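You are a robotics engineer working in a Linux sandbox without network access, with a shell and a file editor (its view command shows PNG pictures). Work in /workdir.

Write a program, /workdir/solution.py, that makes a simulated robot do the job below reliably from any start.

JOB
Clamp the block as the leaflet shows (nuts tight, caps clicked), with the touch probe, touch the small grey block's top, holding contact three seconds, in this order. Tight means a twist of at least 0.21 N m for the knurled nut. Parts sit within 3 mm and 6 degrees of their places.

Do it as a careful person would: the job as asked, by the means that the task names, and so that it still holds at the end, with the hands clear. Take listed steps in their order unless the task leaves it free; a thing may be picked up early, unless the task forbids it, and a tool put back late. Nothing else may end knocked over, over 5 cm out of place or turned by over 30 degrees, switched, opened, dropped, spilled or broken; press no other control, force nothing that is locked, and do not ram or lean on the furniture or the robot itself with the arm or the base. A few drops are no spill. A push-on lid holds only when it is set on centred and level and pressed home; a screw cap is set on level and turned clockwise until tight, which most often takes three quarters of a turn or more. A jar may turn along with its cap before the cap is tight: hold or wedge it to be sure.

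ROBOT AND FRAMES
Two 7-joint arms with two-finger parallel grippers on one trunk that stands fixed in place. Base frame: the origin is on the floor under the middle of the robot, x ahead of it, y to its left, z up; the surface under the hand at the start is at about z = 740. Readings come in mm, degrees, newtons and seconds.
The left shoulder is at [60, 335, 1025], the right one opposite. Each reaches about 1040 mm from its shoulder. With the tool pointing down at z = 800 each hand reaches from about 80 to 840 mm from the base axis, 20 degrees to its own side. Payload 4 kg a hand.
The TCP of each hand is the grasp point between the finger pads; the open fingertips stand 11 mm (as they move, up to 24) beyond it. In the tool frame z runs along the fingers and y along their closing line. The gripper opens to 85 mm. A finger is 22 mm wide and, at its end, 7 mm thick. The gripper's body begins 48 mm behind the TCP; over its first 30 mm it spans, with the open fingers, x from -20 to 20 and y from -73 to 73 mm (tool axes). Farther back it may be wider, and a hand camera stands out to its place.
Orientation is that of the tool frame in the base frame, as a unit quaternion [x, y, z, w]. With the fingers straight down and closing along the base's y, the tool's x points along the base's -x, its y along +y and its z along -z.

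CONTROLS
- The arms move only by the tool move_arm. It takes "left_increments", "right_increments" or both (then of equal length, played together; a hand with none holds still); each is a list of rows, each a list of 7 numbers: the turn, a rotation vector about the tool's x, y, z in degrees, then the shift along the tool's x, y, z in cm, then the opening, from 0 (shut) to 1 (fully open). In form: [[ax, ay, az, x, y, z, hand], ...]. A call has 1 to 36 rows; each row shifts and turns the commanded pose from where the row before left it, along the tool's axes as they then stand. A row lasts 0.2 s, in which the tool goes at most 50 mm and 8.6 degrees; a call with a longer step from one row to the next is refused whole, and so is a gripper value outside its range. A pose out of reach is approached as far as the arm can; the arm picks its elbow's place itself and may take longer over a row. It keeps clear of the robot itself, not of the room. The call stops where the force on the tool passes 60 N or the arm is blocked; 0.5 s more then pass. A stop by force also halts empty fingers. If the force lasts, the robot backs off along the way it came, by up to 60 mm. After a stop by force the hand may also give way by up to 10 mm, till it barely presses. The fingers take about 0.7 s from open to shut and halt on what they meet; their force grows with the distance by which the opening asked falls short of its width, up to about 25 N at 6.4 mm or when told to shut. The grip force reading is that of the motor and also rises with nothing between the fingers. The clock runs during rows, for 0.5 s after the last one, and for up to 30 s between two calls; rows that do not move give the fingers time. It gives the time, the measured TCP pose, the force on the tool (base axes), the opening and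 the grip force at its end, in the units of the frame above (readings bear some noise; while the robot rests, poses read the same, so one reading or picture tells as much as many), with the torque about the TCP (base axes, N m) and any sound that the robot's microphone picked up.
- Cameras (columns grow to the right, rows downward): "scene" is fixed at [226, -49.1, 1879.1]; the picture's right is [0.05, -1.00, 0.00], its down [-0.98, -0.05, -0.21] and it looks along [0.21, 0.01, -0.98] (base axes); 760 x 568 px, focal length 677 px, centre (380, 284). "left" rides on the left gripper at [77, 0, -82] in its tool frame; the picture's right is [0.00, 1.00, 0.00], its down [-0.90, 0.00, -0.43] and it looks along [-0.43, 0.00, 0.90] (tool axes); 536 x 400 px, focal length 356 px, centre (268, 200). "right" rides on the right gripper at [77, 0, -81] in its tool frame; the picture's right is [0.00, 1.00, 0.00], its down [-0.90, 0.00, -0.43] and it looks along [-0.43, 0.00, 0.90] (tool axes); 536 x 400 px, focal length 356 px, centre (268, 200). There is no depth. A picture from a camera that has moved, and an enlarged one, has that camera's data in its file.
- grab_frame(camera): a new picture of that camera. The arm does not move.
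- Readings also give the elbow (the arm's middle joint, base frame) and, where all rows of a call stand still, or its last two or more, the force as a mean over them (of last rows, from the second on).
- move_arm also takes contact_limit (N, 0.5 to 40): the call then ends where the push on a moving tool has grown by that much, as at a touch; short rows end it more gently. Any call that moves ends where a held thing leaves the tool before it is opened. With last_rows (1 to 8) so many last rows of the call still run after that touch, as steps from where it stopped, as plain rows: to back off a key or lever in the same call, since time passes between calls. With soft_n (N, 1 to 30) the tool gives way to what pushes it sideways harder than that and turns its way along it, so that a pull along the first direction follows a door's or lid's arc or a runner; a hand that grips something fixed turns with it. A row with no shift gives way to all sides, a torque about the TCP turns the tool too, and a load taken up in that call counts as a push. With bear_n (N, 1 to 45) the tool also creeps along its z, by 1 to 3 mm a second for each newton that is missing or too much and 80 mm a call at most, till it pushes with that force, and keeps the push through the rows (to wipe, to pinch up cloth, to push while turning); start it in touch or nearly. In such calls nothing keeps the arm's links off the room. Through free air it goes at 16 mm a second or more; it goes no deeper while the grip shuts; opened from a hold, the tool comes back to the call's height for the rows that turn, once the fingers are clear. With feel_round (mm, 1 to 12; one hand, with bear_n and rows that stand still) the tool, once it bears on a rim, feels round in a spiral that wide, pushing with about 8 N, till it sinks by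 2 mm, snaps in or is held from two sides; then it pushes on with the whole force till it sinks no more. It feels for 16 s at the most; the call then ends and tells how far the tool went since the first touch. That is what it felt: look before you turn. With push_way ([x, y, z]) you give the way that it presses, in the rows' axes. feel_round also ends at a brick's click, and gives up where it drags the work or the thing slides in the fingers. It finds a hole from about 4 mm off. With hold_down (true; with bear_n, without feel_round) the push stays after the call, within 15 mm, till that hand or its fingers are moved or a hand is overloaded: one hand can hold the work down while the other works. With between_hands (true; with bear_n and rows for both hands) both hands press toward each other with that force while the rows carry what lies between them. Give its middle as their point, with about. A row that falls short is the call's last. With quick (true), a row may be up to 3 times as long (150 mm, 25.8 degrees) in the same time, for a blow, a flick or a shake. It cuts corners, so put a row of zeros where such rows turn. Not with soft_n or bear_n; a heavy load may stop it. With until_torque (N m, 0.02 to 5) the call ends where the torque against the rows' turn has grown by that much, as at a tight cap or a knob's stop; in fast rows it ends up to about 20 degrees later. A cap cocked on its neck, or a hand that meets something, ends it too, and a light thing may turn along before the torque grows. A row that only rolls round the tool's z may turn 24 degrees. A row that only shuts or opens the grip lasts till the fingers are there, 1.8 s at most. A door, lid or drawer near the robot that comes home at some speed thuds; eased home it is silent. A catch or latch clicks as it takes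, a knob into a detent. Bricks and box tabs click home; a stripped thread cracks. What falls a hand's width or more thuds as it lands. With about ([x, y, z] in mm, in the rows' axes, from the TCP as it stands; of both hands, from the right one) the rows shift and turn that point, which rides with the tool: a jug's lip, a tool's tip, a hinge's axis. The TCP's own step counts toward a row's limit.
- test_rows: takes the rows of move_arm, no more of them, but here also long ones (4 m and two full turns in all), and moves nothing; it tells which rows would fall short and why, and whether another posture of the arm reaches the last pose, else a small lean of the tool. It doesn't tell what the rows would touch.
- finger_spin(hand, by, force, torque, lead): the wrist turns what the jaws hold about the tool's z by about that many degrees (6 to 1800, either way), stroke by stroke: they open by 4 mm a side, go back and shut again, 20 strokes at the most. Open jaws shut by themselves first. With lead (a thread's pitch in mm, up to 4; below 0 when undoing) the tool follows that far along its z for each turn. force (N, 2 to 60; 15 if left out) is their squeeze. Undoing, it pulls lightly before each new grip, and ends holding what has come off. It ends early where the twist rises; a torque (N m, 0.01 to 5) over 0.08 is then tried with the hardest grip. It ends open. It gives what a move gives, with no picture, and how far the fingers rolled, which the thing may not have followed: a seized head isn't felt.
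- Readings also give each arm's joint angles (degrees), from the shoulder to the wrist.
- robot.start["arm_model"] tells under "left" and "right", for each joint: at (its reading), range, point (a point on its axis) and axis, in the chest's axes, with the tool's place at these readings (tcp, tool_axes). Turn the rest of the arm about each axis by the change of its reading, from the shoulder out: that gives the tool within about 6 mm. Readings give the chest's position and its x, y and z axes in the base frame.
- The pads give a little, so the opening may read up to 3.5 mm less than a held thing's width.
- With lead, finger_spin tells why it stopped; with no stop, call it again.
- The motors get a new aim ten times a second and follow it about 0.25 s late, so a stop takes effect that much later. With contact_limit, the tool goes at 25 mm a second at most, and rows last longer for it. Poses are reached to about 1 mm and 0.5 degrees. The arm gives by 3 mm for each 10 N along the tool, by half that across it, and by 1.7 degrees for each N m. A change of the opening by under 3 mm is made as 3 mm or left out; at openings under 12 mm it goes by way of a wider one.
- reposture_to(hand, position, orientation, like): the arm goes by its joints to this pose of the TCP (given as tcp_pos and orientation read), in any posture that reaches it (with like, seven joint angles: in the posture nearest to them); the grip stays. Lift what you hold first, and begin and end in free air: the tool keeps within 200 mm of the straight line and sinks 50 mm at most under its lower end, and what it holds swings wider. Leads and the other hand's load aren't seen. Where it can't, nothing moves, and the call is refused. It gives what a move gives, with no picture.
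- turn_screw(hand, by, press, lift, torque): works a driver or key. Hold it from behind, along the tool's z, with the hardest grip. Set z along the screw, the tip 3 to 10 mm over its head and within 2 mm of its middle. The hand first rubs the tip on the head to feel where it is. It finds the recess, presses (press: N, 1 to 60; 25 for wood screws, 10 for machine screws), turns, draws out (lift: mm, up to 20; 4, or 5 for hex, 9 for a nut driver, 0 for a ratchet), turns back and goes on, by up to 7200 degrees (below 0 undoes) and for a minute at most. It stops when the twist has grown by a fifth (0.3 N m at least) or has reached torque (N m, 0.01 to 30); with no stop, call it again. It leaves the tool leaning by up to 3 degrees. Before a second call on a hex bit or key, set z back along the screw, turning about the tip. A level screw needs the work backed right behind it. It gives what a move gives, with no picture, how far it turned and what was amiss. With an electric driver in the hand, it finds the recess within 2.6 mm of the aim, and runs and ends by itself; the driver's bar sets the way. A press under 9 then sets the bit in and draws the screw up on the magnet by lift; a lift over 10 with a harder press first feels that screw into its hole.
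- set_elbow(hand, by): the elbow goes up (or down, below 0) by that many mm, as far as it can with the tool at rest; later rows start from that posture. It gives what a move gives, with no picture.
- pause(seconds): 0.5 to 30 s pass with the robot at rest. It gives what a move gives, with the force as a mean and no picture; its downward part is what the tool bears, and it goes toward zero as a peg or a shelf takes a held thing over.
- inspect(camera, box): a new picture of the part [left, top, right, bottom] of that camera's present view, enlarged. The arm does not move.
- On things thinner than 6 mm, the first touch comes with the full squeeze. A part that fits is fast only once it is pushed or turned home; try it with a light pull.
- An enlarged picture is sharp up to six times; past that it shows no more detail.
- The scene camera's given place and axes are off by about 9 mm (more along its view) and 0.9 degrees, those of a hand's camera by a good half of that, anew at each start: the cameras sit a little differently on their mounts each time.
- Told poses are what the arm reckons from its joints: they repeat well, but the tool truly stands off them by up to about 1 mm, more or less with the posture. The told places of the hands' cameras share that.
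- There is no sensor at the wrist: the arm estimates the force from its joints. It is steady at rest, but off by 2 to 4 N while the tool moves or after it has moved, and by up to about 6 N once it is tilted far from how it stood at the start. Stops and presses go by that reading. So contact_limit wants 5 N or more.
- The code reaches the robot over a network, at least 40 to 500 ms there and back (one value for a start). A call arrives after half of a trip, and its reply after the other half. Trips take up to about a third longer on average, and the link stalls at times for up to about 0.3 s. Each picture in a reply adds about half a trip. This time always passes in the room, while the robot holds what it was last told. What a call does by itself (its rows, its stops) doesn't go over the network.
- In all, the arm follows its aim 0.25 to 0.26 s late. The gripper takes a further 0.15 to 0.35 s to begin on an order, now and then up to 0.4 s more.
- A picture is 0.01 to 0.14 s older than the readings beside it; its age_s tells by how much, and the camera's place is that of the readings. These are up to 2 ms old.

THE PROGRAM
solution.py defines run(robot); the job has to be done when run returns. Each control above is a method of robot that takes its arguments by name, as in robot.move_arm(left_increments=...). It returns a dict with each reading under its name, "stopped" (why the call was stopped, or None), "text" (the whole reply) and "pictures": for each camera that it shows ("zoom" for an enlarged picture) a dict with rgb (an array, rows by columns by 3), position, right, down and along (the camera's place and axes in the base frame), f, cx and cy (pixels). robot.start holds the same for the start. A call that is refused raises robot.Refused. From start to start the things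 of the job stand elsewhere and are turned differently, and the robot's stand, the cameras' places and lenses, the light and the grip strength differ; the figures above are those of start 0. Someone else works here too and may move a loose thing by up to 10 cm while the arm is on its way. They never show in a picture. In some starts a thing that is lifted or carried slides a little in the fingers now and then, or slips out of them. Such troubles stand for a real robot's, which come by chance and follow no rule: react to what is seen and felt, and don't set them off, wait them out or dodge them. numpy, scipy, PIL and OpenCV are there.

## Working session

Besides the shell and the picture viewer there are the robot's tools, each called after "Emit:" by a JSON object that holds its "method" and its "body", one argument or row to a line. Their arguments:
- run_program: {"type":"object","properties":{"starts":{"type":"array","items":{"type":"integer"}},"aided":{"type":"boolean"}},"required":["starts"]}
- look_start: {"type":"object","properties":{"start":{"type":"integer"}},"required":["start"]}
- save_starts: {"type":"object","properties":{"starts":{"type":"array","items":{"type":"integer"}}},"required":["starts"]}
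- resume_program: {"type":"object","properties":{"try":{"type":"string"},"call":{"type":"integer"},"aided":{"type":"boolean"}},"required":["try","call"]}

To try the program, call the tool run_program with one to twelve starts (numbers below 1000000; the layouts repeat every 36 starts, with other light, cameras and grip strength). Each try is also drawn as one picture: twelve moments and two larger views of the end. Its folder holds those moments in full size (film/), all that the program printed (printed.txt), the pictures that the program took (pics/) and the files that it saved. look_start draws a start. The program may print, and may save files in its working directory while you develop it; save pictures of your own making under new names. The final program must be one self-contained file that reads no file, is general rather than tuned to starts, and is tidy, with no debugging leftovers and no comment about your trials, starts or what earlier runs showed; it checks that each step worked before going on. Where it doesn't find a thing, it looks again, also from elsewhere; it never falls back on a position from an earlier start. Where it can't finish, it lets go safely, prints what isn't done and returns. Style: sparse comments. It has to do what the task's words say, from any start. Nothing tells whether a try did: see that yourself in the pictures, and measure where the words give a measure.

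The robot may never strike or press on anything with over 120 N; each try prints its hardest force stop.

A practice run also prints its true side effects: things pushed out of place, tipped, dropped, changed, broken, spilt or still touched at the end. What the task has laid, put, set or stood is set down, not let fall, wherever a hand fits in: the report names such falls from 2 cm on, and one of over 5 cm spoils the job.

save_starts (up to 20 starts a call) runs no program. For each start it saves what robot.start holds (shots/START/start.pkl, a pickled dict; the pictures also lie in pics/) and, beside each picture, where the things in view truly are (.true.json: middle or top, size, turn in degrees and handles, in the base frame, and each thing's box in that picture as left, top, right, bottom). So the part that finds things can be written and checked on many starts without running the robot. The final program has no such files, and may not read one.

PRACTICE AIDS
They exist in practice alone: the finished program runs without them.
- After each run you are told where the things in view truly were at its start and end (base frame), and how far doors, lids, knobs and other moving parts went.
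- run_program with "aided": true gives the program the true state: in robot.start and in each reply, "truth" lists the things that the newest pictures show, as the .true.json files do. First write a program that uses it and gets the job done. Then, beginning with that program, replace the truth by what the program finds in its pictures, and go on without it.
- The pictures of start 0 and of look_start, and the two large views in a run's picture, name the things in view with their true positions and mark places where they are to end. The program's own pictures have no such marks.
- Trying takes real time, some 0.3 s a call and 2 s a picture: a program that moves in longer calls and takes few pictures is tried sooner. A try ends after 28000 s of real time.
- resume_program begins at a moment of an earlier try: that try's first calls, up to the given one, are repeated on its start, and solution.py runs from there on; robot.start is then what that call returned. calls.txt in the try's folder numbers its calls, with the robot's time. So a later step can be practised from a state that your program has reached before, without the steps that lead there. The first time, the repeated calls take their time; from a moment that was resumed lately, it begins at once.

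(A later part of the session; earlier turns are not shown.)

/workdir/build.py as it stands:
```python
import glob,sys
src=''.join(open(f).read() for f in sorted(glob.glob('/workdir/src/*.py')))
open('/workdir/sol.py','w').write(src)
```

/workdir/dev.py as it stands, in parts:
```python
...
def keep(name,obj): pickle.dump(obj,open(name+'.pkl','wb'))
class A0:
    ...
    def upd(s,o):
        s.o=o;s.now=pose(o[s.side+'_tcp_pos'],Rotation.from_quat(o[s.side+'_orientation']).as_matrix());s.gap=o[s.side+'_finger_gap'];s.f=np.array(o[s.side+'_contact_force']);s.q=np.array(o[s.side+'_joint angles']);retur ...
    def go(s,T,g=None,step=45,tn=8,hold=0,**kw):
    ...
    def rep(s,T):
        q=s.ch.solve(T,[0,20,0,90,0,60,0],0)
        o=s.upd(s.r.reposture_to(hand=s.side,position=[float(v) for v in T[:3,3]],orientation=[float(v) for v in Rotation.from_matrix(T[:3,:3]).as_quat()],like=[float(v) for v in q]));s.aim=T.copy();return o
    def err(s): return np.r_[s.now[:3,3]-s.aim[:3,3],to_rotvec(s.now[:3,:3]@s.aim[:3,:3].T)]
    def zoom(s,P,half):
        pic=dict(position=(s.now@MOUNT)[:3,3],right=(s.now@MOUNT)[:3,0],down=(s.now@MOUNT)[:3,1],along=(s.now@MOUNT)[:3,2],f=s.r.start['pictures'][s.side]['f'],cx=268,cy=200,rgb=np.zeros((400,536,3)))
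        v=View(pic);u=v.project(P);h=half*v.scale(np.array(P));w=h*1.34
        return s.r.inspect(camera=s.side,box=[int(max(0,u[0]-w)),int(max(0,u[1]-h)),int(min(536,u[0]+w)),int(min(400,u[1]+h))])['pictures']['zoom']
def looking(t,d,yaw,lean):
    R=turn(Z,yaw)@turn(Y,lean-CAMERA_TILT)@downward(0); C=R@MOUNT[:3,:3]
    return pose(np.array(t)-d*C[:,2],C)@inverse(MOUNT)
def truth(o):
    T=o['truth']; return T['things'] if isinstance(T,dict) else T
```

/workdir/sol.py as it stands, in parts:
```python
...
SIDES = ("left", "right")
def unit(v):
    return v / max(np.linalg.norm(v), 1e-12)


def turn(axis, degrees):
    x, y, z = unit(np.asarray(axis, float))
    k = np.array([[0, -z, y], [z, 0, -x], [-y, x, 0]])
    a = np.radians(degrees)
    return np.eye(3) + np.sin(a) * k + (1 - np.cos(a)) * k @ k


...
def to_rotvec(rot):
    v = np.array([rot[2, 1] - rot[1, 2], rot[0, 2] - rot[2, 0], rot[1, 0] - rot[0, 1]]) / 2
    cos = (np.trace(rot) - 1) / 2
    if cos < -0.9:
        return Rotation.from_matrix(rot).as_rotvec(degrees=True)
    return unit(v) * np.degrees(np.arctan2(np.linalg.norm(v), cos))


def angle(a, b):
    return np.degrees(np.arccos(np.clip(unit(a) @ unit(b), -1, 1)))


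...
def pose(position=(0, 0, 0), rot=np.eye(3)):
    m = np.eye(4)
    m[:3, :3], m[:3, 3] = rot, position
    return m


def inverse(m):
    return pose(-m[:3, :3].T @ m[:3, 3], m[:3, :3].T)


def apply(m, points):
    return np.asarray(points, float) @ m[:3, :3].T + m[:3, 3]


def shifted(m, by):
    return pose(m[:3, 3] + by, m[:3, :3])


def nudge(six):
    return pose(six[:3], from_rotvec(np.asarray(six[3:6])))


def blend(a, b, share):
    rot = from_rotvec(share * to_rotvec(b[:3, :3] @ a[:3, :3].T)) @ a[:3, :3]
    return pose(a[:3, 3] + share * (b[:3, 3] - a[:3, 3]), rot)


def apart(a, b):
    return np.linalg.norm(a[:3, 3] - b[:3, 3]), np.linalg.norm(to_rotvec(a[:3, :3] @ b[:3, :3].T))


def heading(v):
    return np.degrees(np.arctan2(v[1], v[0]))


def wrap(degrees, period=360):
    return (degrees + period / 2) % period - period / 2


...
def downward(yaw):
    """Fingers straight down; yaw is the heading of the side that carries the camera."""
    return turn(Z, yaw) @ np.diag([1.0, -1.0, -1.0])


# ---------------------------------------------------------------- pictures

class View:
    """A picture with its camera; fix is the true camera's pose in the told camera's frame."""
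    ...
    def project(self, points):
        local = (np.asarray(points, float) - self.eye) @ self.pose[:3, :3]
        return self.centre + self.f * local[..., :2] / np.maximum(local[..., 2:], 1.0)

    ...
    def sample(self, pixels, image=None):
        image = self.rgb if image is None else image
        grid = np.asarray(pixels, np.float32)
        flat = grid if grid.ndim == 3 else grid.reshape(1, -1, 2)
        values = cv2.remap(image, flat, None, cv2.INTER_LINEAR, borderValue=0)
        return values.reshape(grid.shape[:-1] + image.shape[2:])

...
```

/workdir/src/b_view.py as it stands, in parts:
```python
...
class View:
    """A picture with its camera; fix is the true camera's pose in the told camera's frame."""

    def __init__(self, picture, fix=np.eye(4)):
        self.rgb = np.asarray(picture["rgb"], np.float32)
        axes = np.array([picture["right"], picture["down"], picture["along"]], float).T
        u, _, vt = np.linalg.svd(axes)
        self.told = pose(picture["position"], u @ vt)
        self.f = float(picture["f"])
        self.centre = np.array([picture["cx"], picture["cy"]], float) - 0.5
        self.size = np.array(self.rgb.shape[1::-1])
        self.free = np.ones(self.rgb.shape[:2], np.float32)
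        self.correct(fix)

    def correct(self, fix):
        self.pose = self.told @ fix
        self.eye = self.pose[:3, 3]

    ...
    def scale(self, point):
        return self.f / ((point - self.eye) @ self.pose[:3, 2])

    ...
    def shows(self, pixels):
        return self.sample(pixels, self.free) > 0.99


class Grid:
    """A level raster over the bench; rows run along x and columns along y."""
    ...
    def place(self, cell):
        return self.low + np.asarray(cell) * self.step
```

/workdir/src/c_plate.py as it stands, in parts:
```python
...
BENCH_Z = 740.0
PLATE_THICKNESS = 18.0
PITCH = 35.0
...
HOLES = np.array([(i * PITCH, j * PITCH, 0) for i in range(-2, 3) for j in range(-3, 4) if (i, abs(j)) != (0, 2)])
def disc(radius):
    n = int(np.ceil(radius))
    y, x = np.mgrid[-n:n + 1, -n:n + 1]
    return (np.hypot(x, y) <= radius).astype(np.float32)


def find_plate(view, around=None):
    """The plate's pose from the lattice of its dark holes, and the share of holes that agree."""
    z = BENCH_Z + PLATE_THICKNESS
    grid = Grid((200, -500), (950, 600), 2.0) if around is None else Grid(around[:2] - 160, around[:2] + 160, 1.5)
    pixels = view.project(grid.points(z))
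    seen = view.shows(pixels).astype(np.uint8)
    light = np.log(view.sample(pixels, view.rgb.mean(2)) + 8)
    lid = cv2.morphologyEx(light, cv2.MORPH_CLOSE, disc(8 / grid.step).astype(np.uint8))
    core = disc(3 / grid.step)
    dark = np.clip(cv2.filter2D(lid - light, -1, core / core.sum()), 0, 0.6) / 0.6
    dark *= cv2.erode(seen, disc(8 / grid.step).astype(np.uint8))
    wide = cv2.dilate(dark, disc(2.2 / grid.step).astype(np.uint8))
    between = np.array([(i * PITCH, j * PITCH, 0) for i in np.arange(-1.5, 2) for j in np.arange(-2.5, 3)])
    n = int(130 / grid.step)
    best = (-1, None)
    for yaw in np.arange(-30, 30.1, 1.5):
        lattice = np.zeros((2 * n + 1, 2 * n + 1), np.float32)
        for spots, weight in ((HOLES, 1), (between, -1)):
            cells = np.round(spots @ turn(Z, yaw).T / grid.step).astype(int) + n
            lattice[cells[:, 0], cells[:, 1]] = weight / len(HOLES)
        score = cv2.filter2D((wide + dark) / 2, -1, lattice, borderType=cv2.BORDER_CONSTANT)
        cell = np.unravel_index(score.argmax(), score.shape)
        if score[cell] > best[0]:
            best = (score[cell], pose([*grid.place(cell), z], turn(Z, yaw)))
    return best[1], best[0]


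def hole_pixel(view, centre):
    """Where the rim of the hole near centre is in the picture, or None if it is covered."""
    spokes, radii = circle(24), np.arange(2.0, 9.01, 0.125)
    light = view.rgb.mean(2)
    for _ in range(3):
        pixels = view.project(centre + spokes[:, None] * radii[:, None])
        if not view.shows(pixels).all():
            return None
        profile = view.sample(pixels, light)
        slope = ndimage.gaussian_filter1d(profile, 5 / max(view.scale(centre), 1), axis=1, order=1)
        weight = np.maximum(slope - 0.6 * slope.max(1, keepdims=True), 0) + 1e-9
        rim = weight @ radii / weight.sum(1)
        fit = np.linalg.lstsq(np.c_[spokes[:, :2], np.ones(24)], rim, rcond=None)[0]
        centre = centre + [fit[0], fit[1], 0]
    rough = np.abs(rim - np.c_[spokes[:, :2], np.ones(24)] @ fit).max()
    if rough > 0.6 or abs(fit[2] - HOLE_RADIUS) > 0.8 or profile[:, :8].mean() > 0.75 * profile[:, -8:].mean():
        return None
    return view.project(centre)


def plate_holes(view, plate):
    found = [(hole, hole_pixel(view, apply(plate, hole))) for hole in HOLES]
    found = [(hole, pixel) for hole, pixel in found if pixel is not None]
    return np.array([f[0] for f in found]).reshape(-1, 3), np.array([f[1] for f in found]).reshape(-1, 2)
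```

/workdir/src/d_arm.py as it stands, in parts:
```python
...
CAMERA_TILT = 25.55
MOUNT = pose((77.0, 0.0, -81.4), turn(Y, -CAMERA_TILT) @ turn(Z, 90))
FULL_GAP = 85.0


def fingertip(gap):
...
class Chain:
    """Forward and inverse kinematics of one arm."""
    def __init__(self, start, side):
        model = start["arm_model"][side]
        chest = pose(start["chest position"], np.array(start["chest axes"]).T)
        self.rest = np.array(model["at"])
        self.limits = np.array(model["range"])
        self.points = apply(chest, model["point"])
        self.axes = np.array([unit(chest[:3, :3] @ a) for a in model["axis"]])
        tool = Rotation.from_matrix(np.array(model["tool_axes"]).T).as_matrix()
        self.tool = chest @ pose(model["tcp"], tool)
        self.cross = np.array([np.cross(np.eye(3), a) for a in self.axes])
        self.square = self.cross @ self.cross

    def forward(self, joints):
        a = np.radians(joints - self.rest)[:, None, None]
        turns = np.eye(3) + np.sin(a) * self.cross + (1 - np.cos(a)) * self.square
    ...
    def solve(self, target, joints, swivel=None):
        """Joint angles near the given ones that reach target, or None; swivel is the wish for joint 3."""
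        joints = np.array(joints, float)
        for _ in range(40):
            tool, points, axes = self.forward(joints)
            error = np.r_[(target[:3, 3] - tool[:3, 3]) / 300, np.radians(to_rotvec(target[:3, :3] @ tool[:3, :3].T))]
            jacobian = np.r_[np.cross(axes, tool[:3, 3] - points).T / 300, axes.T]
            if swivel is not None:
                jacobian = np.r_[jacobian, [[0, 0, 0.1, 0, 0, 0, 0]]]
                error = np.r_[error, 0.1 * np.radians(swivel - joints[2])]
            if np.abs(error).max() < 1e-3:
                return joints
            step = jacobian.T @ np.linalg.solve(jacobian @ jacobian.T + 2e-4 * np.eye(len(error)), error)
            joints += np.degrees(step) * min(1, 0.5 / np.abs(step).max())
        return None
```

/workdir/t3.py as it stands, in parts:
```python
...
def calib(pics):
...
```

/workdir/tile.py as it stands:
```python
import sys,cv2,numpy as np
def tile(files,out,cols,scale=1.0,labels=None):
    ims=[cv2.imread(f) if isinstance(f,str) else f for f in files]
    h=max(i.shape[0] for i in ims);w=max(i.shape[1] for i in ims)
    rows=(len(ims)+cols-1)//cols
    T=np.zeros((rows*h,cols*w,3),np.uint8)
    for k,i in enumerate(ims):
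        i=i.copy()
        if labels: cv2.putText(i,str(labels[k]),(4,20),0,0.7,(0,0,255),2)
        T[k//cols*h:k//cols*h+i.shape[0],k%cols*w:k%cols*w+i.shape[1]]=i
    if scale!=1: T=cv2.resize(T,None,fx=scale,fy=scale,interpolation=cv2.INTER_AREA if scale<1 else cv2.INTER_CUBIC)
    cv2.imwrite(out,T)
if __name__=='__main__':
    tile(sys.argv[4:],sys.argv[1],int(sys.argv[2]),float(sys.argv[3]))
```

View /workdir/v/z6.png

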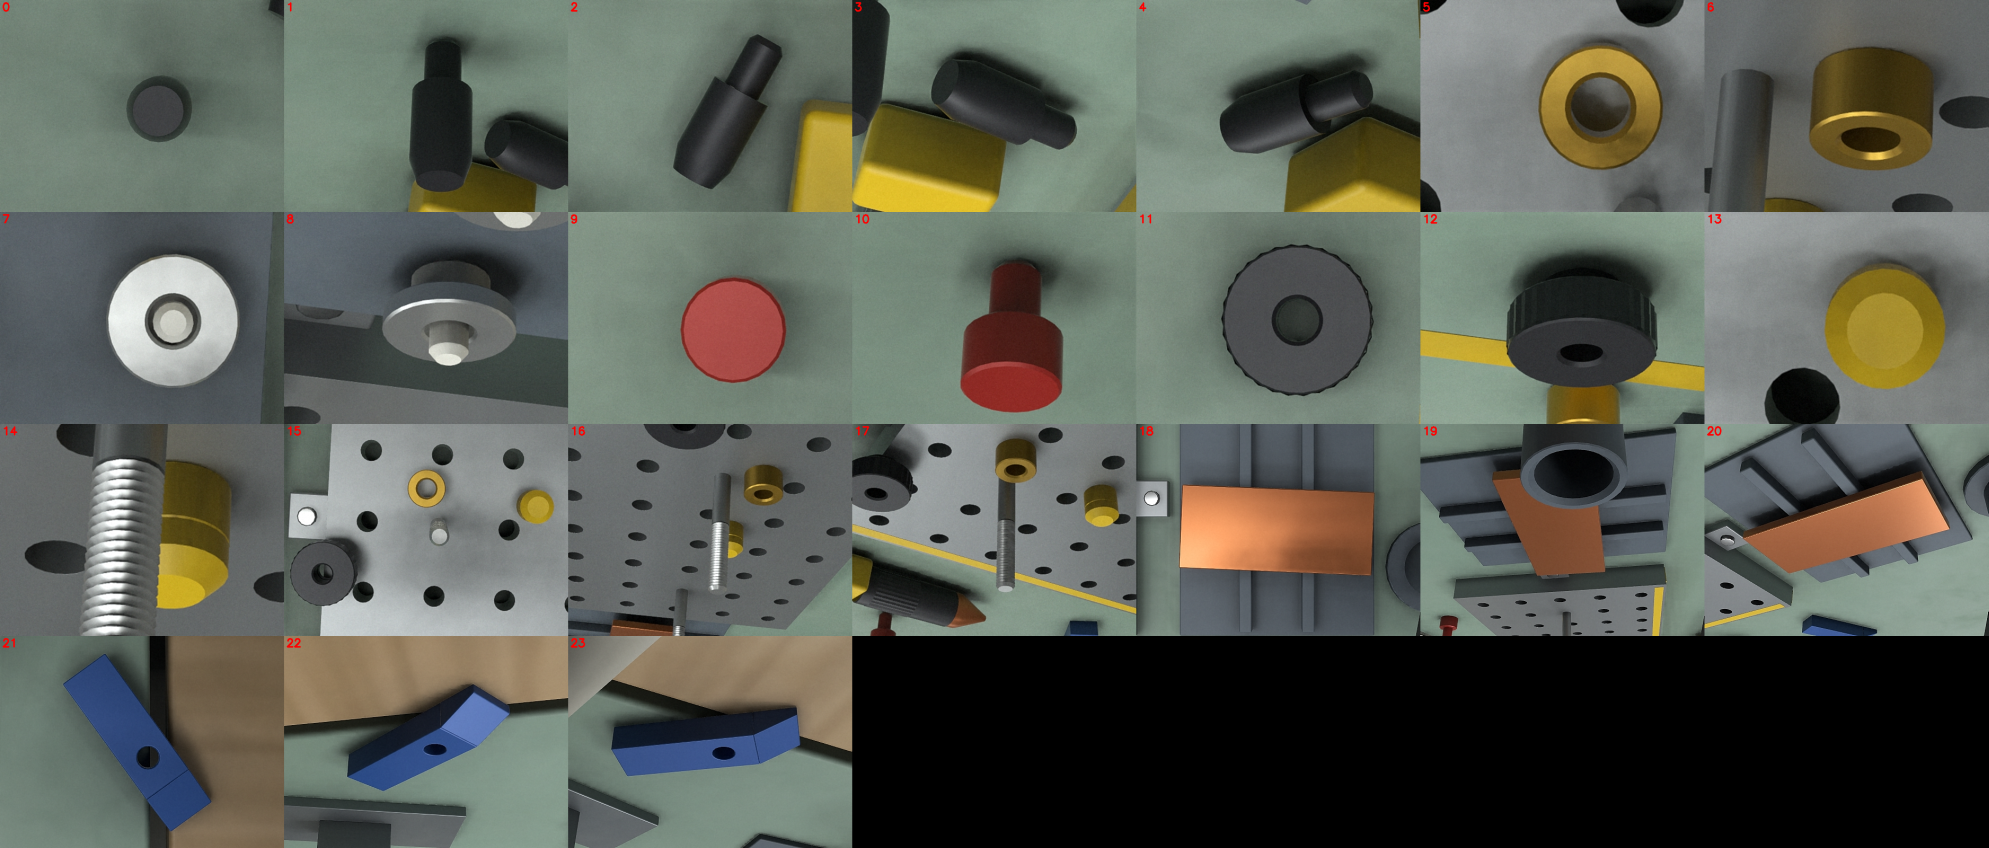

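View /workdir/v/z19.png

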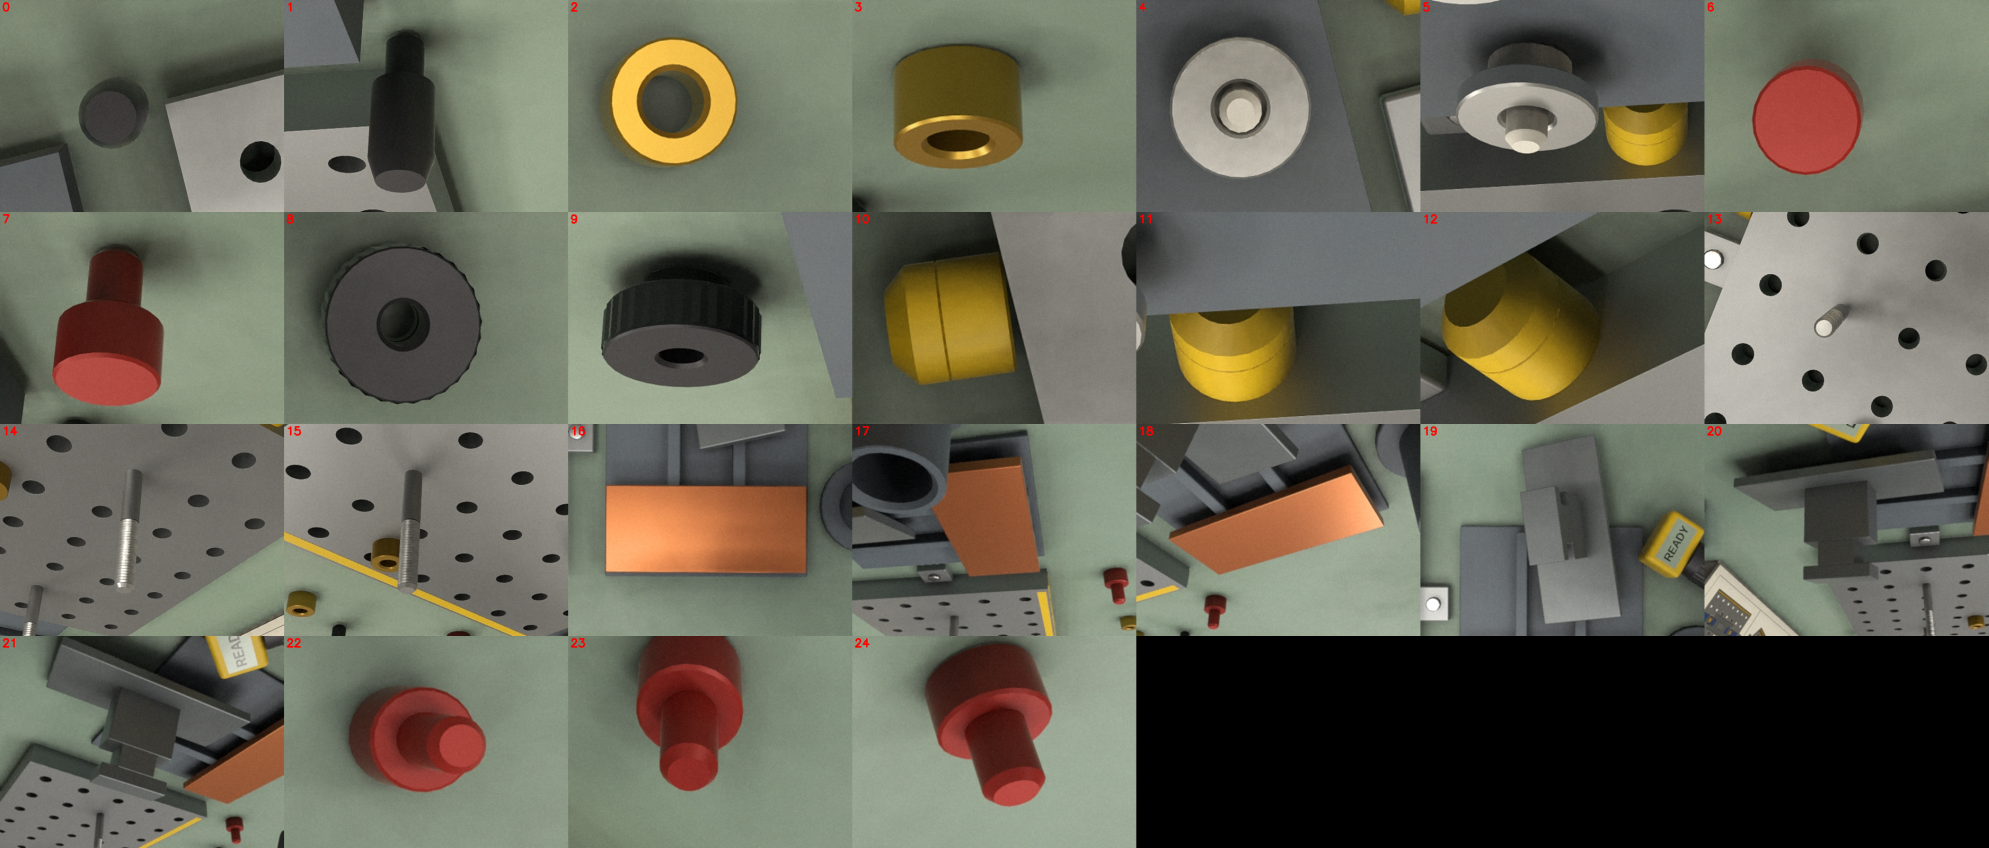

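```bash
cd /workdir
cat > solution.py <<'E'
import sys; sys.path.insert(0,'/workdir')
from dev import *
def run(robot):
    sys.stdout=open('log.txt','w')
    A={s:A0(robot,s) for s in SIDES}; T=truth(robot.start)
    w=[t for t in T if 'washer' in t['name']][0]['centre']; C=np.array([w[0]-19,w[1]-171,758.])
    A['right'].rep(looking((500,-400,740),410,0,0)); A['left'].rep(looking((500,300,740),410,0,0))
    D=[]
    for side in SIDES:
        a=A[side]; sg=1 if side=='left' else -1
        for yaw,lean,d,off in [(0,0,300,(-50,80)),(0,0,300,(-50,-80)),(-90,25.5,260,(0,0)),(0,50,240,(0,0)),(90,25.5,260,(0,0)),(0,-20,260,(0,0))]:
            a.go(looking(C+[*off,0],d,yaw,lean),hold=2); print(side,yaw,a.err(),a.q)
            D.append(('cal',side,robot.grab_frame(camera=side)['pictures'][side]))
        a.go(looking((500,400*sg,740),410,0,0))
    a=A['right']
    for n,c,h in [('probe',(400,120,755),80),('block',(724,-190,771),60),('strap',(359,-36,746),40)]:
        for yaw,lean,d in [(0,0,300),(-70,45,300),(-20,55,280),(20,40,280)]:
            if n!='block': yaw+=30
            a.go(looking(c,d,yaw,lean),hold=2); print(n,a.err(),a.q)
            if np.abs(a.err()).max()>2: a.aim=a.now.copy()
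            D.append((n,'right',a.zoom(c,h),c))
    l=A['left']; a.go(looking((500,-400,740),410,0,0))
    P=np.array([520,150,900.])
    l.go(pose(P,downward(0)))
    a.rep(looking(P+[0,0,90],400,-90,85))
    for yaw,g in [(0,1),(90,1),(90,.45),(90,.2),(90,0),(0,0.2),(-90,.45)]:
        l.go(pose(P,downward(yaw)),g=g,hold=6); print(l.gap,l.err())
        D.append(('hand','right',robot.grab_frame(camera='right')['pictures']['right'],l.now,l.gap))
        D.append(('handz','right',a.zoom(P+[0,0,30],70),l.now,l.gap))
        D.append(('own','left',robot.grab_frame(camera='left')['pictures']['left'],l.now,l.gap))
    keep('data',D)
E
```

```text
(no output)
```

Emit:
{"method": "run_program", "body": {
  "starts": [6],
  "aided": true
}}

```text
start 6: the program ran to its end; ended at 172 s after 83 calls; force stops 0; side effects: none; picture: runs/010_start6/film.png
truly, at the start (base frame, mm): locating pin middle [362.0, 248.0, 760.0], turned -28.0 degrees; locating pin middle [405.0, 207.0, 748.0], turned -116.0 degrees; locating pin middle [474.0, 480.0, 760.0], turned 62.0 degrees; locating pin middle [469.0, 417.0, 760.0], turned -1.0 degrees; copper chill plate middle [524.0, -138.0, 755.0], turned -92.0 degrees; small grey block middle [724.0, -190.0, 771.0], turned 161.0 degrees; heel post middle [686.0, 57.0, 753.0], turned -136.0 degrees; brass bush middle [563.0, 157.0, 764.0], turned -174.0 degrees; small strap clamp middle [668.0, -279.0, 746.0], turned 36.0 degrees; thick washer middle [564.0, 251.0, 767.0], turned 90.0 degrees; heel post middle [320.0, 119.0, 753.0], turned -58.0 degrees; brass bush middle [427.0, 409.0, 746.0], turned -157.0 degrees; small strap clamp middle [359.0, -36.0, 746.0], turned 28.0 degrees; thick washer middle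 [564.0, 297.0, 767.0], turned 90.0 degrees; knurled nut middle [413.0, 458.0, 748.0], turned 98.0 degrees; spatter cap middle [558.0, 104.0, 766.0], turned 111.0 degrees
truly, at the end (base frame, mm): locating pin middle [362.0, 248.0, 760.0], turned -28.0 degrees; locating pin middle [405.0, 207.0, 748.0], turned -116.0 degrees; locating pin middle [474.0, 480.0, 760.0], turned 62.0 degrees; locating pin middle [469.0, 417.0, 760.0], turned -1.0 degrees; copper chill plate middle [524.0, -138.0, 755.0], turned -92.0 degrees; small grey block middle [724.0, -190.0, 771.0], turned 161.0 degrees; heel post middle [686.0, 57.0, 753.0], turned -136.0 degrees; brass bush middle [563.0, 157.0, 764.0], turned -174.0 degrees; small strap clamp middle [668.0, -279.0, 746.0], turned 36.0 degrees; thick washer middle [564.0, 251.0, 767.0], turned 90.0 degrees; heel post middle [320.0, 119.0, 753.0], turned -58.0 degrees; brass bush middle [427.0, 409.0, 746.0], turned -157.0 degrees; small strap clamp middle [359.0, -36.0, 746.0], turned 28.0 degrees; thick washer middle [564.0, 297.0, 767.0], turned 90.0 degrees; knurled nut middle [413.0, 458.0, 748.0], turned 98.0 degrees; spatter cap middle [558.0, 104.0, 766.0], turned 111.0 degrees
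```

```bash
cd /workdir; cat > t4.py <<'E'
from t3 import *
D=pickle.load(open(f'runs/010_start6/data.pkl','rb'))
F={s:calib([d[2] for d in D if d[0]=='cal' and d[1]==s]) for s in SIDES}; keep('v/fix6',F)
def ortho(v,T,ax,lo,hi,s,step=10,ax2=2):
    a=np.arange(lo[0],hi[0],1/s); b=np.arange(lo[1],hi[1],1/s)
    P=np.zeros((len(b),len(a),3)); P[...,ax]=a[None]; P[...,ax2]=b[:,None]
    im=v.sample(v.project(apply(T,P))); im=np.clip((im/255)**.6*255,0,255).astype(np.uint8)[...,::-1].copy()
    ov=im.copy()
    for t in range(int(np.ceil(lo[0]/step)*step),int(hi[0]),step): cv2.line(ov,(int((t-lo[0])*s),0),(int((t-lo[0])*s),9999),(0,255,255) if t%(5*step) else (0,0,255),1)
    for t in range(int(np.ceil(lo[1]/step)*step),int(hi[1]),step): cv2.line(ov,(0,int((t-lo[1])*s)),(9999,int((t-lo[1])*s)),(0,255,255) if t%(5*step) else (0,0,255),1)
    return cv2.addWeighted(im,.7,ov,.3,0)
if __name__=='__main__':
    ims=[]
    H=[d for d in D if d[0]=='hand']
    for k in (5,1,2,3):
        d=H[k]; v=View(d[2],F['right'][0]); ax=0 if k in(0,5) else 1
        ims.append(ortho(v,d[3],ax,(-80,-260),(130,40),2.4) if ax==0 else ortho(v,d[3],ax,(-105,-260),(105,40),2.4))
    tile(ims,'v/a.png',4)
    tile([d[2]['rgb'][...,::-1] for d in D if d[0] in('probe','block')],'v/b.png',4,.8)
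E
python3 t4.py
```

```text
[ -0.03  -0.77  -8.86  -0.16  -0.58   0.18 544.4   79.6  758.16  -0.13] 0.16842727512042907 [32, 32, 32, 31, 31, 29]
[  2.48   0.25  -2.32   0.04  -0.09  -0.04 544.94  80.07 757.05  -0.03] 0.0953014274820667 [30, 32, 32, 29, 28, 28]
```

View /workdir/v/a.png

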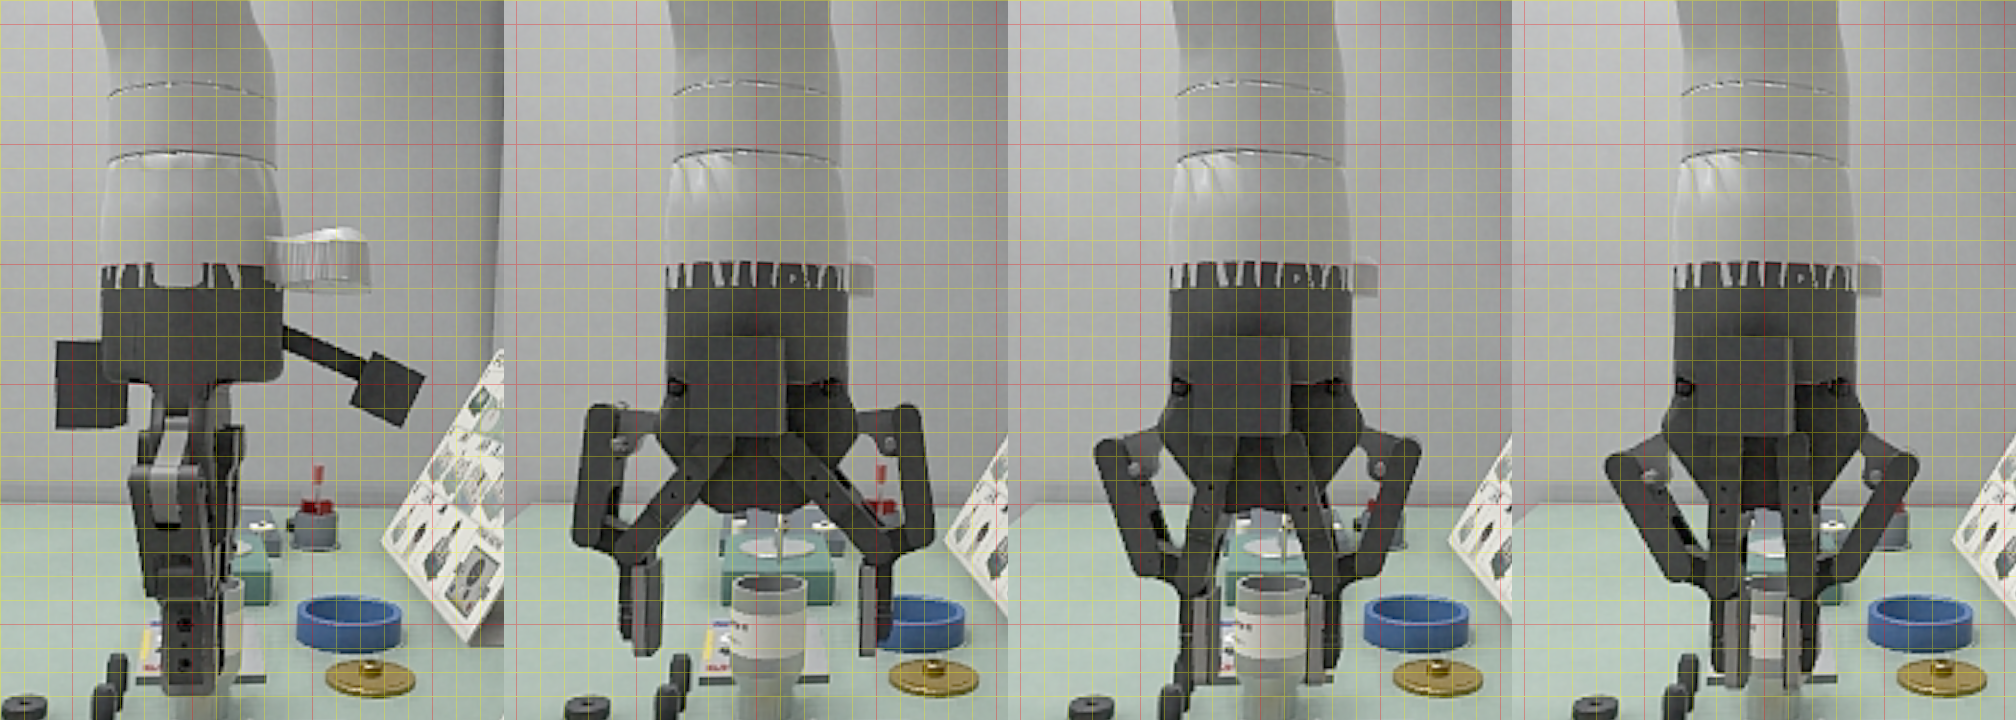

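View /workdir/v/b.png

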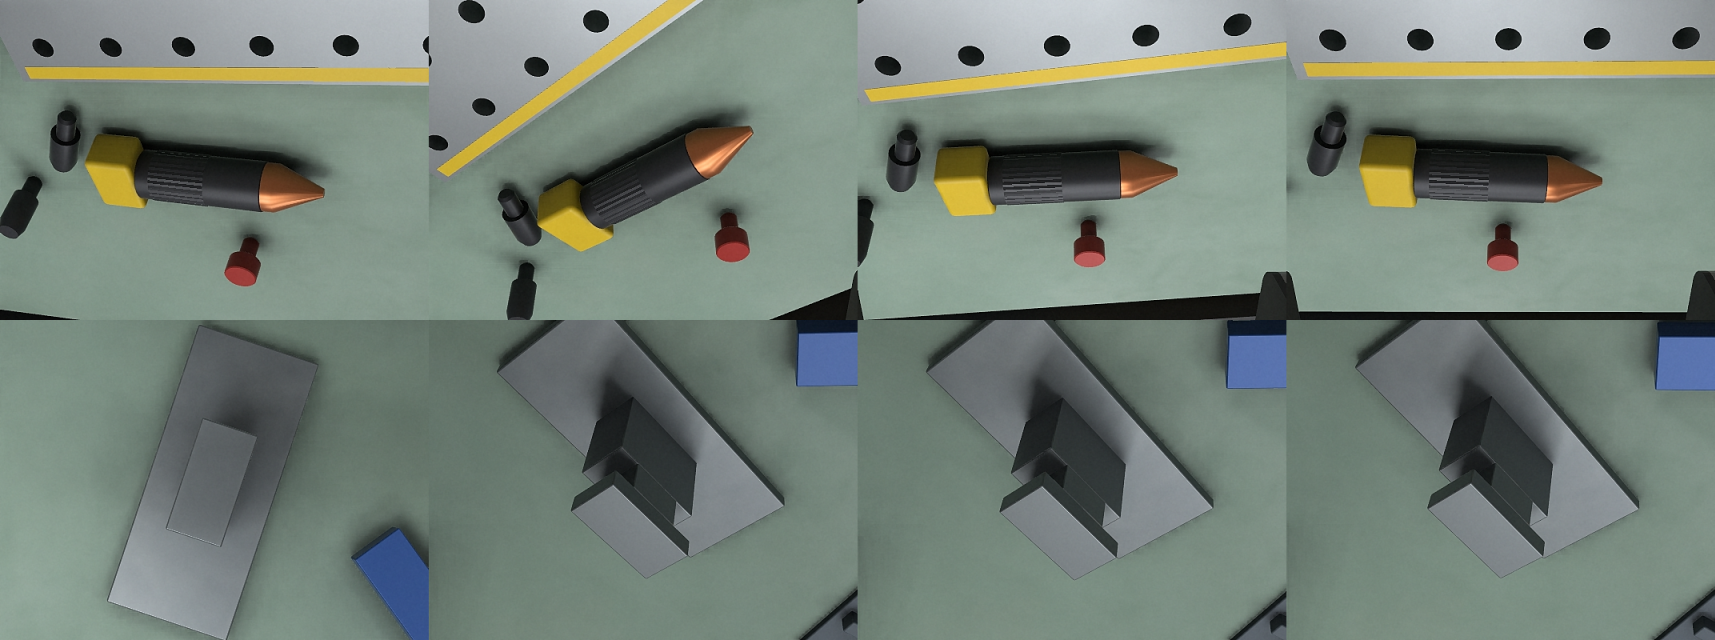

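```bash
cd /workdir; cat >> src/d_arm.py <<'E'
    def comfortable(self, joints):
        return joints is not None and bool(np.all((joints > self.limits[:, 0] + JOINT_MARGIN[0])
                                                  & (joints < self.limits[:, 1] - JOINT_MARGIN[1])))

    def posture(self, target):
        """The elbow-up joint angles for target, or None where it is out of easy reach."""
        wrist = target[:3, 3] - self.hand_length * target[:3, 2] - self.points[1]
        if not 270 < np.linalg.norm(wrist) < self.reach:
            return None
        base = self.rest[0] + self.axes[0, 2] * wrap(heading(wrist) - heading(np.cross(self.axes[1], Z)))
        joints = self.solve(target, [wrap(base), 30, 0, 80, 0, 60, 0], swivel=0)
        if joints is None:
            return None
        joints = wrap(joints)
        if abs(joints[4]) > 90:
            joints[4:] = wrap(joints[4] + 180), -joints[5], wrap(joints[6] + 180)
        return joints if self.comfortable(joints) else None

    def follows(self, joints, poses):
        """The joint angles after tracking poses from the given ones, or None."""
        for target in poses:
            joints = self.solve(target, joints)
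            if joints is None or np.any((joints < self.limits[:, 0] + 4) | (joints > self.limits[:, 1] - 3)):
                return None
        return joints

    def elbow_lean(self, joints):
        """How far the elbow is swung out of the upright plane through shoulder and wrist."""
        points = self.forward(joints)[1]
        line = unit(points[5] - points[1])
        elbow = points[3] - points[1]
        return angle(elbow - (elbow @ line) * line, Z - line[2] * line)


def waypoints(start, targets, step, degrees):
    path = [start]
    for target in targets:
        origin = path[-1]
        distance, rotation = apart(origin, target)
        count = max(1, int(np.ceil(max(distance / step, rotation / degrees))))
        path += [blend(origin, target, (i + 1) / count) for i in range(count)]
    return path


def looking(point, distance, yaw=0.0, lean=0.0):
    """The tool pose whose camera sees point from that distance, leaning toward the heading yaw."""
    rot = turn(Z, yaw) @ turn(Y, lean - CAMERA_TILT) @ downward(0) @ MOUNT[:3, :3]
    return pose(point - distance * rot[:, 2], rot) @ inverse(MOUNT)


class Arm:
    """One arm with its hand camera. Its poses are given in the frame that its pictures agree on."""

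    def __init__(self, robot, side):
        self.robot, self.side = robot, side
        self.sign = 1 if side == "left" else -1
        self.chain = Chain(robot.start, side)
        self.lens = robot.start["pictures"][side]
        self.fix, self.shift, self.offsets = np.eye(4), np.zeros(3), []
        self.read(robot.start)
        self.told_aim = self.told.copy()
        self.opening = min(self.gap, FULL_GAP)
        self.settled = True

    def read(self, reply):
        def get(name):
            return np.array(reply[f"{self.side}_{name}"], float)
        self.reply = reply
        self.told = pose(get("tcp_pos"), Rotation.from_quat(get("orientation")).as_matrix())
        self.force, self.torque = get("contact_force"), get("ft_torque")
        self.gap, self.joints = float(get("finger_gap")), get("joint angles")
        return reply

    @property
    def offset(self):
        return self.shift + (np.mean(self.offsets[-30:], 0) if self.offsets else 0)

    @property
    def now(self):
        return shifted(self.told, self.offset)

    @property
    def aim(self):
        return shifted(self.told_aim, self.offset)

    def resync(self):
        self.told_aim = self.told.copy()

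    def on_track(self):
        distance, rotation = apart(self.told, self.told_aim)
        return distance < 2.5 and rotation < 0.9

    def glide(self, *targets, step=45.0, degrees=8.0, gap=None, rest=0, **options):
        """Moves in straight lines through targets; returns why it was stopped, or None."""
        if gap is not None:
            self.opening = float(np.clip(gap, 0, FULL_GAP))
        path = waypoints(self.aim, targets or [self.aim], step, degrees)
        path += [path[-1]] * rest
        steps = [inverse(a) @ b for a, b in zip(path, path[1:])]
        rows = [[*map(float, to_rotvec(m[:3, :3])), *map(float, m[:3, 3] / 10), self.opening / FULL_GAP] for m in steps]
        for first in range(0, len(rows), 36):
            reply = self.read(self.robot.move_arm(**{f"{self.side}_increments": rows[first:first + 36]}, **options))
            self.told_aim = shifted(path[min(first + 36, len(rows))], -self.offset)
            self.settled = rest > 0
            if reply["stopped"]:
                self.resync()
                return reply["stopped"]
        return None

    def reposture(self, target):
        joints = self.chain.posture(target)
        if joints is None:
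            return False
        told = shifted(target, -self.offset)
        try:
            self.read(self.robot.reposture_to(
                hand=self.side, position=told[:3, 3].tolist(), like=joints.tolist(),
                orientation=Rotation.from_matrix(told[:3, :3]).as_quat().tolist()))
        except self.robot.Refused:
            return False
        self.told_aim, self.settled = told, False
        if self.on_track():
            return True
        self.resync()
        return False

    def fly(self, target):
        """Goes to target through free air, by the joints where a straight line will not do."""
        joints = self.chain.follows(self.joints, waypoints(self.now, [target], 80, 20)[1:])
        if joints is not None and self.chain.elbow_lean(joints) < 25 and abs(joints[4]) < 110:
            if self.glide(target, rest=1) is None and self.on_track():
                return True
            self.resync()
        return self.reposture(target)

    def camera(self, tool=None):
        """A blank view from the hand's camera, for telling what would be seen where."""
        told = shifted(self.now if tool is None else tool, -self.shift) @ MOUNT
        blank = dict(self.lens, position=told[:3, 3], right=told[:3, 0], down=told[:3, 1], along=told[:3, 2])
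        return View(blank, self.fix, self.shift)

    def look(self, point=None, radius=0.0):
        """A picture from the hand's camera, enlarged round point if one is given."""
        if not self.settled:
            self.glide(rest=1)
        if point is None:
            picture = self.robot.grab_frame(camera=self.side)["pictures"][self.side]
        else:
            whole = self.camera()
            half = np.clip(radius * whole.scale(point) / whole.size[1], 1 / 12, 0.5) * whole.size
            middle = np.clip(whole.project(point), half, whole.size - half)
            box = [int(round(v)) for v in (*(middle - half), *(middle + half))]
            picture = self.robot.inspect(camera=self.side, box=box)["pictures"]["zoom"]
        view = View(picture, self.fix, self.shift)
        view.side, view.gap = self.side, self.gap
        self.offsets.append((view.told @ inverse(MOUNT))[:3, 3] - self.told[:3, 3])
        return view

E
python3 - <<'E'
p='/workdir/src/d_arm.py'; s=open(p).read()
s=s.replace("FULL_GAP = 85.0\n","FULL_GAP = 85.0\nJOINT_MARGIN = np.array([[20, 10, 20, 16, 20, 8, 14], [20, 10, 20, 6, 20, 8, 14]])\n")
s=s.replace("        self.square = self.cross @ self.cross\n","""        self.square = self.cross @ self.cross
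        self.hand_length = np.linalg.norm(self.tool[:3, 3] - self.points[5])
        self.reach = np.linalg.norm(self.points[3] - self.points[1]) + np.linalg.norm(self.points[5] - self.points[3])
""")
s=s.replace("        return None\n\n\n    def comfortable","        return None\n\n    def comfortable")
open(p,'w').write(s)
p='/workdir/src/b_view.py'; s=open(p).read()
s=s.replace('''    """A picture with its camera; fix is the true camera's pose in the told camera's frame."""

    def __init__(self, picture, fix=np.eye(4)):''','''    """A picture with its camera; fix (on the mount) and shift (in the room) correct the told camera."""

    def __init__(self, picture, fix=np.eye(4), shift=np.zeros(3)):''')
s=s.replace("self.correct(fix)\n","self.correct(fix, shift)\n").replace("def correct(self, fix):\n        self.pose = self.told @ fix","def correct(self, fix, shift=np.zeros(3)):\n        self.pose = shifted(self.told @ fix, shift)")
open(p,'w').write(s)
E
cat >> src/c_plate.py <<'E'

def calibrate(views, plate):
    """The camera's correction on its mount and the plate's pose, from views of the plate's holes."""
    state = np.r_[np.zeros(6), plate[:3, 3], heading(plate[:3, 0])]
    for first in (True, False):
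        seen = []
        for view in views:
            view.correct(nudge(state[:6]))
            guess = pose(state[6:9], turn(Z, state[9]))
            holes, pixels = plate_holes(view, snap_to_lattice(view, guess) if first else guess)
            if len(holes) >= 6:
                seen.append((view, holes, pixels))
        if len(seen) < 4:
            return None

        def residuals(x):
            fix, where, out = nudge(x[:6]), pose(x[6:9], turn(Z, x[9])), [0.02 * x[:3]]
            for view, holes, pixels in seen:
                view.correct(fix)
                out.append(((view.project(apply(where, holes)) - pixels) / view.scale(x[6:9])).ravel())
            return np.concatenate(out)
        result = least_squares(residuals, state, loss="soft_l1", f_scale=0.4)
        state = result.x
    if np.std(result.fun) > 0.7:
        return None
    return nudge(state[:6]), pose(state[6:9], turn(Z, state[9]))

E
python3 - <<'E'
p='/workdir/src/c_plate.py'; s=open(p).read()
a=s.index('def find_plate'); b=s.index('def hole_pixel')
s=s[:a]+'''def dark_spots(view, grid, z):
    """How much each cell of a level grid looks like a hole, from 0 to 1."""
    pixels = view.project(grid.points(z))
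    light = np.log(view.sample(pixels, view.rgb.mean(2)) + 8)
    wide, core = disc(8 / grid.step).astype(np.uint8), disc(3 / grid.step)
    depth = cv2.filter2D(cv2.morphologyEx(light, cv2.MORPH_CLOSE, wide) - light, -1, core / core.sum())
    return np.clip(depth, 0, 0.6) / 0.6 * cv2.erode(view.shows(pixels).astype(np.uint8), wide)


def find_plate(view):
    """The plate's pose from the lattice of its holes, and the share of holes that agree."""
    z = BENCH_Z + PLATE_THICKNESS
    grid = Grid((200, -500), (950, 600), 2.0)
    dark = dark_spots(view, grid, z)
    dark = (dark + cv2.dilate(dark, np.ones((3, 3), np.uint8))) / 2
    between = np.array([(i * PITCH, j * PITCH, 0) for i in np.arange(-1.5, 2) for j in np.arange(-2.5, 3)])
    n = int(130 / grid.step)
    best = (-1, None)
    for yaw in np.arange(-30, 30.1, 1.5):
        lattice = np.zeros((2 * n + 1, 2 * n + 1), np.float32)
        for spots, weight in ((HOLES, 1), (between, -1)):
            cells = np.round(spots @ turn(Z, yaw).T / grid.step).astype(int) + n
            lattice[cells[:, 0], cells[:, 1]] = weight / len(HOLES)
        score = cv2.filter2D(dark, -1, lattice, borderType=cv2.BORDER_CONSTANT)
        cell = np.unravel_index(score.argmax(), score.shape)
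        if score[cell] > best[0]:
            best = (score[cell], pose([*grid.place(cell), z], turn(Z, yaw)))
    return best[1], best[0]


def snap_to_lattice(view, plate):
    """The plate's pose moved by less than half a pitch so that it meets the holes of this view."""
    grid = Grid(plate[:2, 3] - 160, plate[:2, 3] + 160, 1.0)
    dark = dark_spots(view, grid, plate[2, 3])
    moves = np.array([(i, j, 0) for i in range(-16, 17) for j in range(-16, 17)])
    best = (-1, plate)
    for yaw in (0, -1, 1, -2, 2):
        guess = plate @ pose(rot=turn(Z, yaw))
        cells = np.round(grid.cell(apply(guess, HOLES) + moves[:, None])).astype(int)
        score = dark[cells[..., 0], cells[..., 1]].sum(1)
        if score.max() > best[0] + 0.1:
            best = (score.max(), shifted(guess, moves[score > score.max() - 0.2].mean(0)))
    return best[1]


'''+s[b:]
open(p,'w').write(s)
E
python3 build.py; cat > solution.py <<'E'
import sys; sys.path.insert(0,'/workdir')
from dev import *
def pack(v): return dict(rgb=v.rgb.astype(np.uint8),position=v.told[:3,3],right=v.told[:3,0],down=v.told[:3,1],along=v.told[:3,2],f=v.f,cx=v.centre[0]+.5,cy=v.centre[1]+.5,side=v.side,gap=v.gap)
def run(robot):
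    sys.stdout=open('log.txt','w'); t0=time.time()
    A={s:Arm(robot,s) for s in SIDES}
    def park(a): return a.fly(looking(np.array([400,480*a.sign,740]),420,0,20))
    print(park(A['right']))
    a=A['left']; print(a.fly(looking(np.array([520,80,740]),420,0,0)))
    v=a.look(); D=[pack(v)]; plate,sc=find_plate(v); print(plate[:3,3],sc); C=plate[:3,3]
    for side in SIDES:
        a=A[side]; sg=a.sign
        st=[((-190,60),450,0,25.5),((0,0),280,-75,25.5),((0,0),250,0,45),((0,0),280,75,25.5),((0,0),280,0,-15),((70,60),400,0,0),((70,300),400,0,0),((-70,300),400,0,10),((-200,300),440,0,25.5)]
        if side=='right': st=[((-70,70),400,0,5)]+st
        for (dx,dy),d,yaw,lean in st:
            for back in (0,40,80,120):
                T=looking(C+[dx-back*.5,sg*(dy+back*.5),0],d,yaw*sg,lean)
                if a.chain.posture(T) is not None: break
            else: print('skip',dx,dy,yaw,lean); continue
            ok=a.fly(T); v=a.look(); D.append(pack(v))
            print(side,dx,dy,yaw,lean,back,ok,a.joints,a.chain.posture(T),round(a.chain.elbow_lean(a.joints)),a.reply['time'],round(time.time()-t0))
        park(a)
    keep('survey',(D,plate))
E
```

```text
(no output)
```

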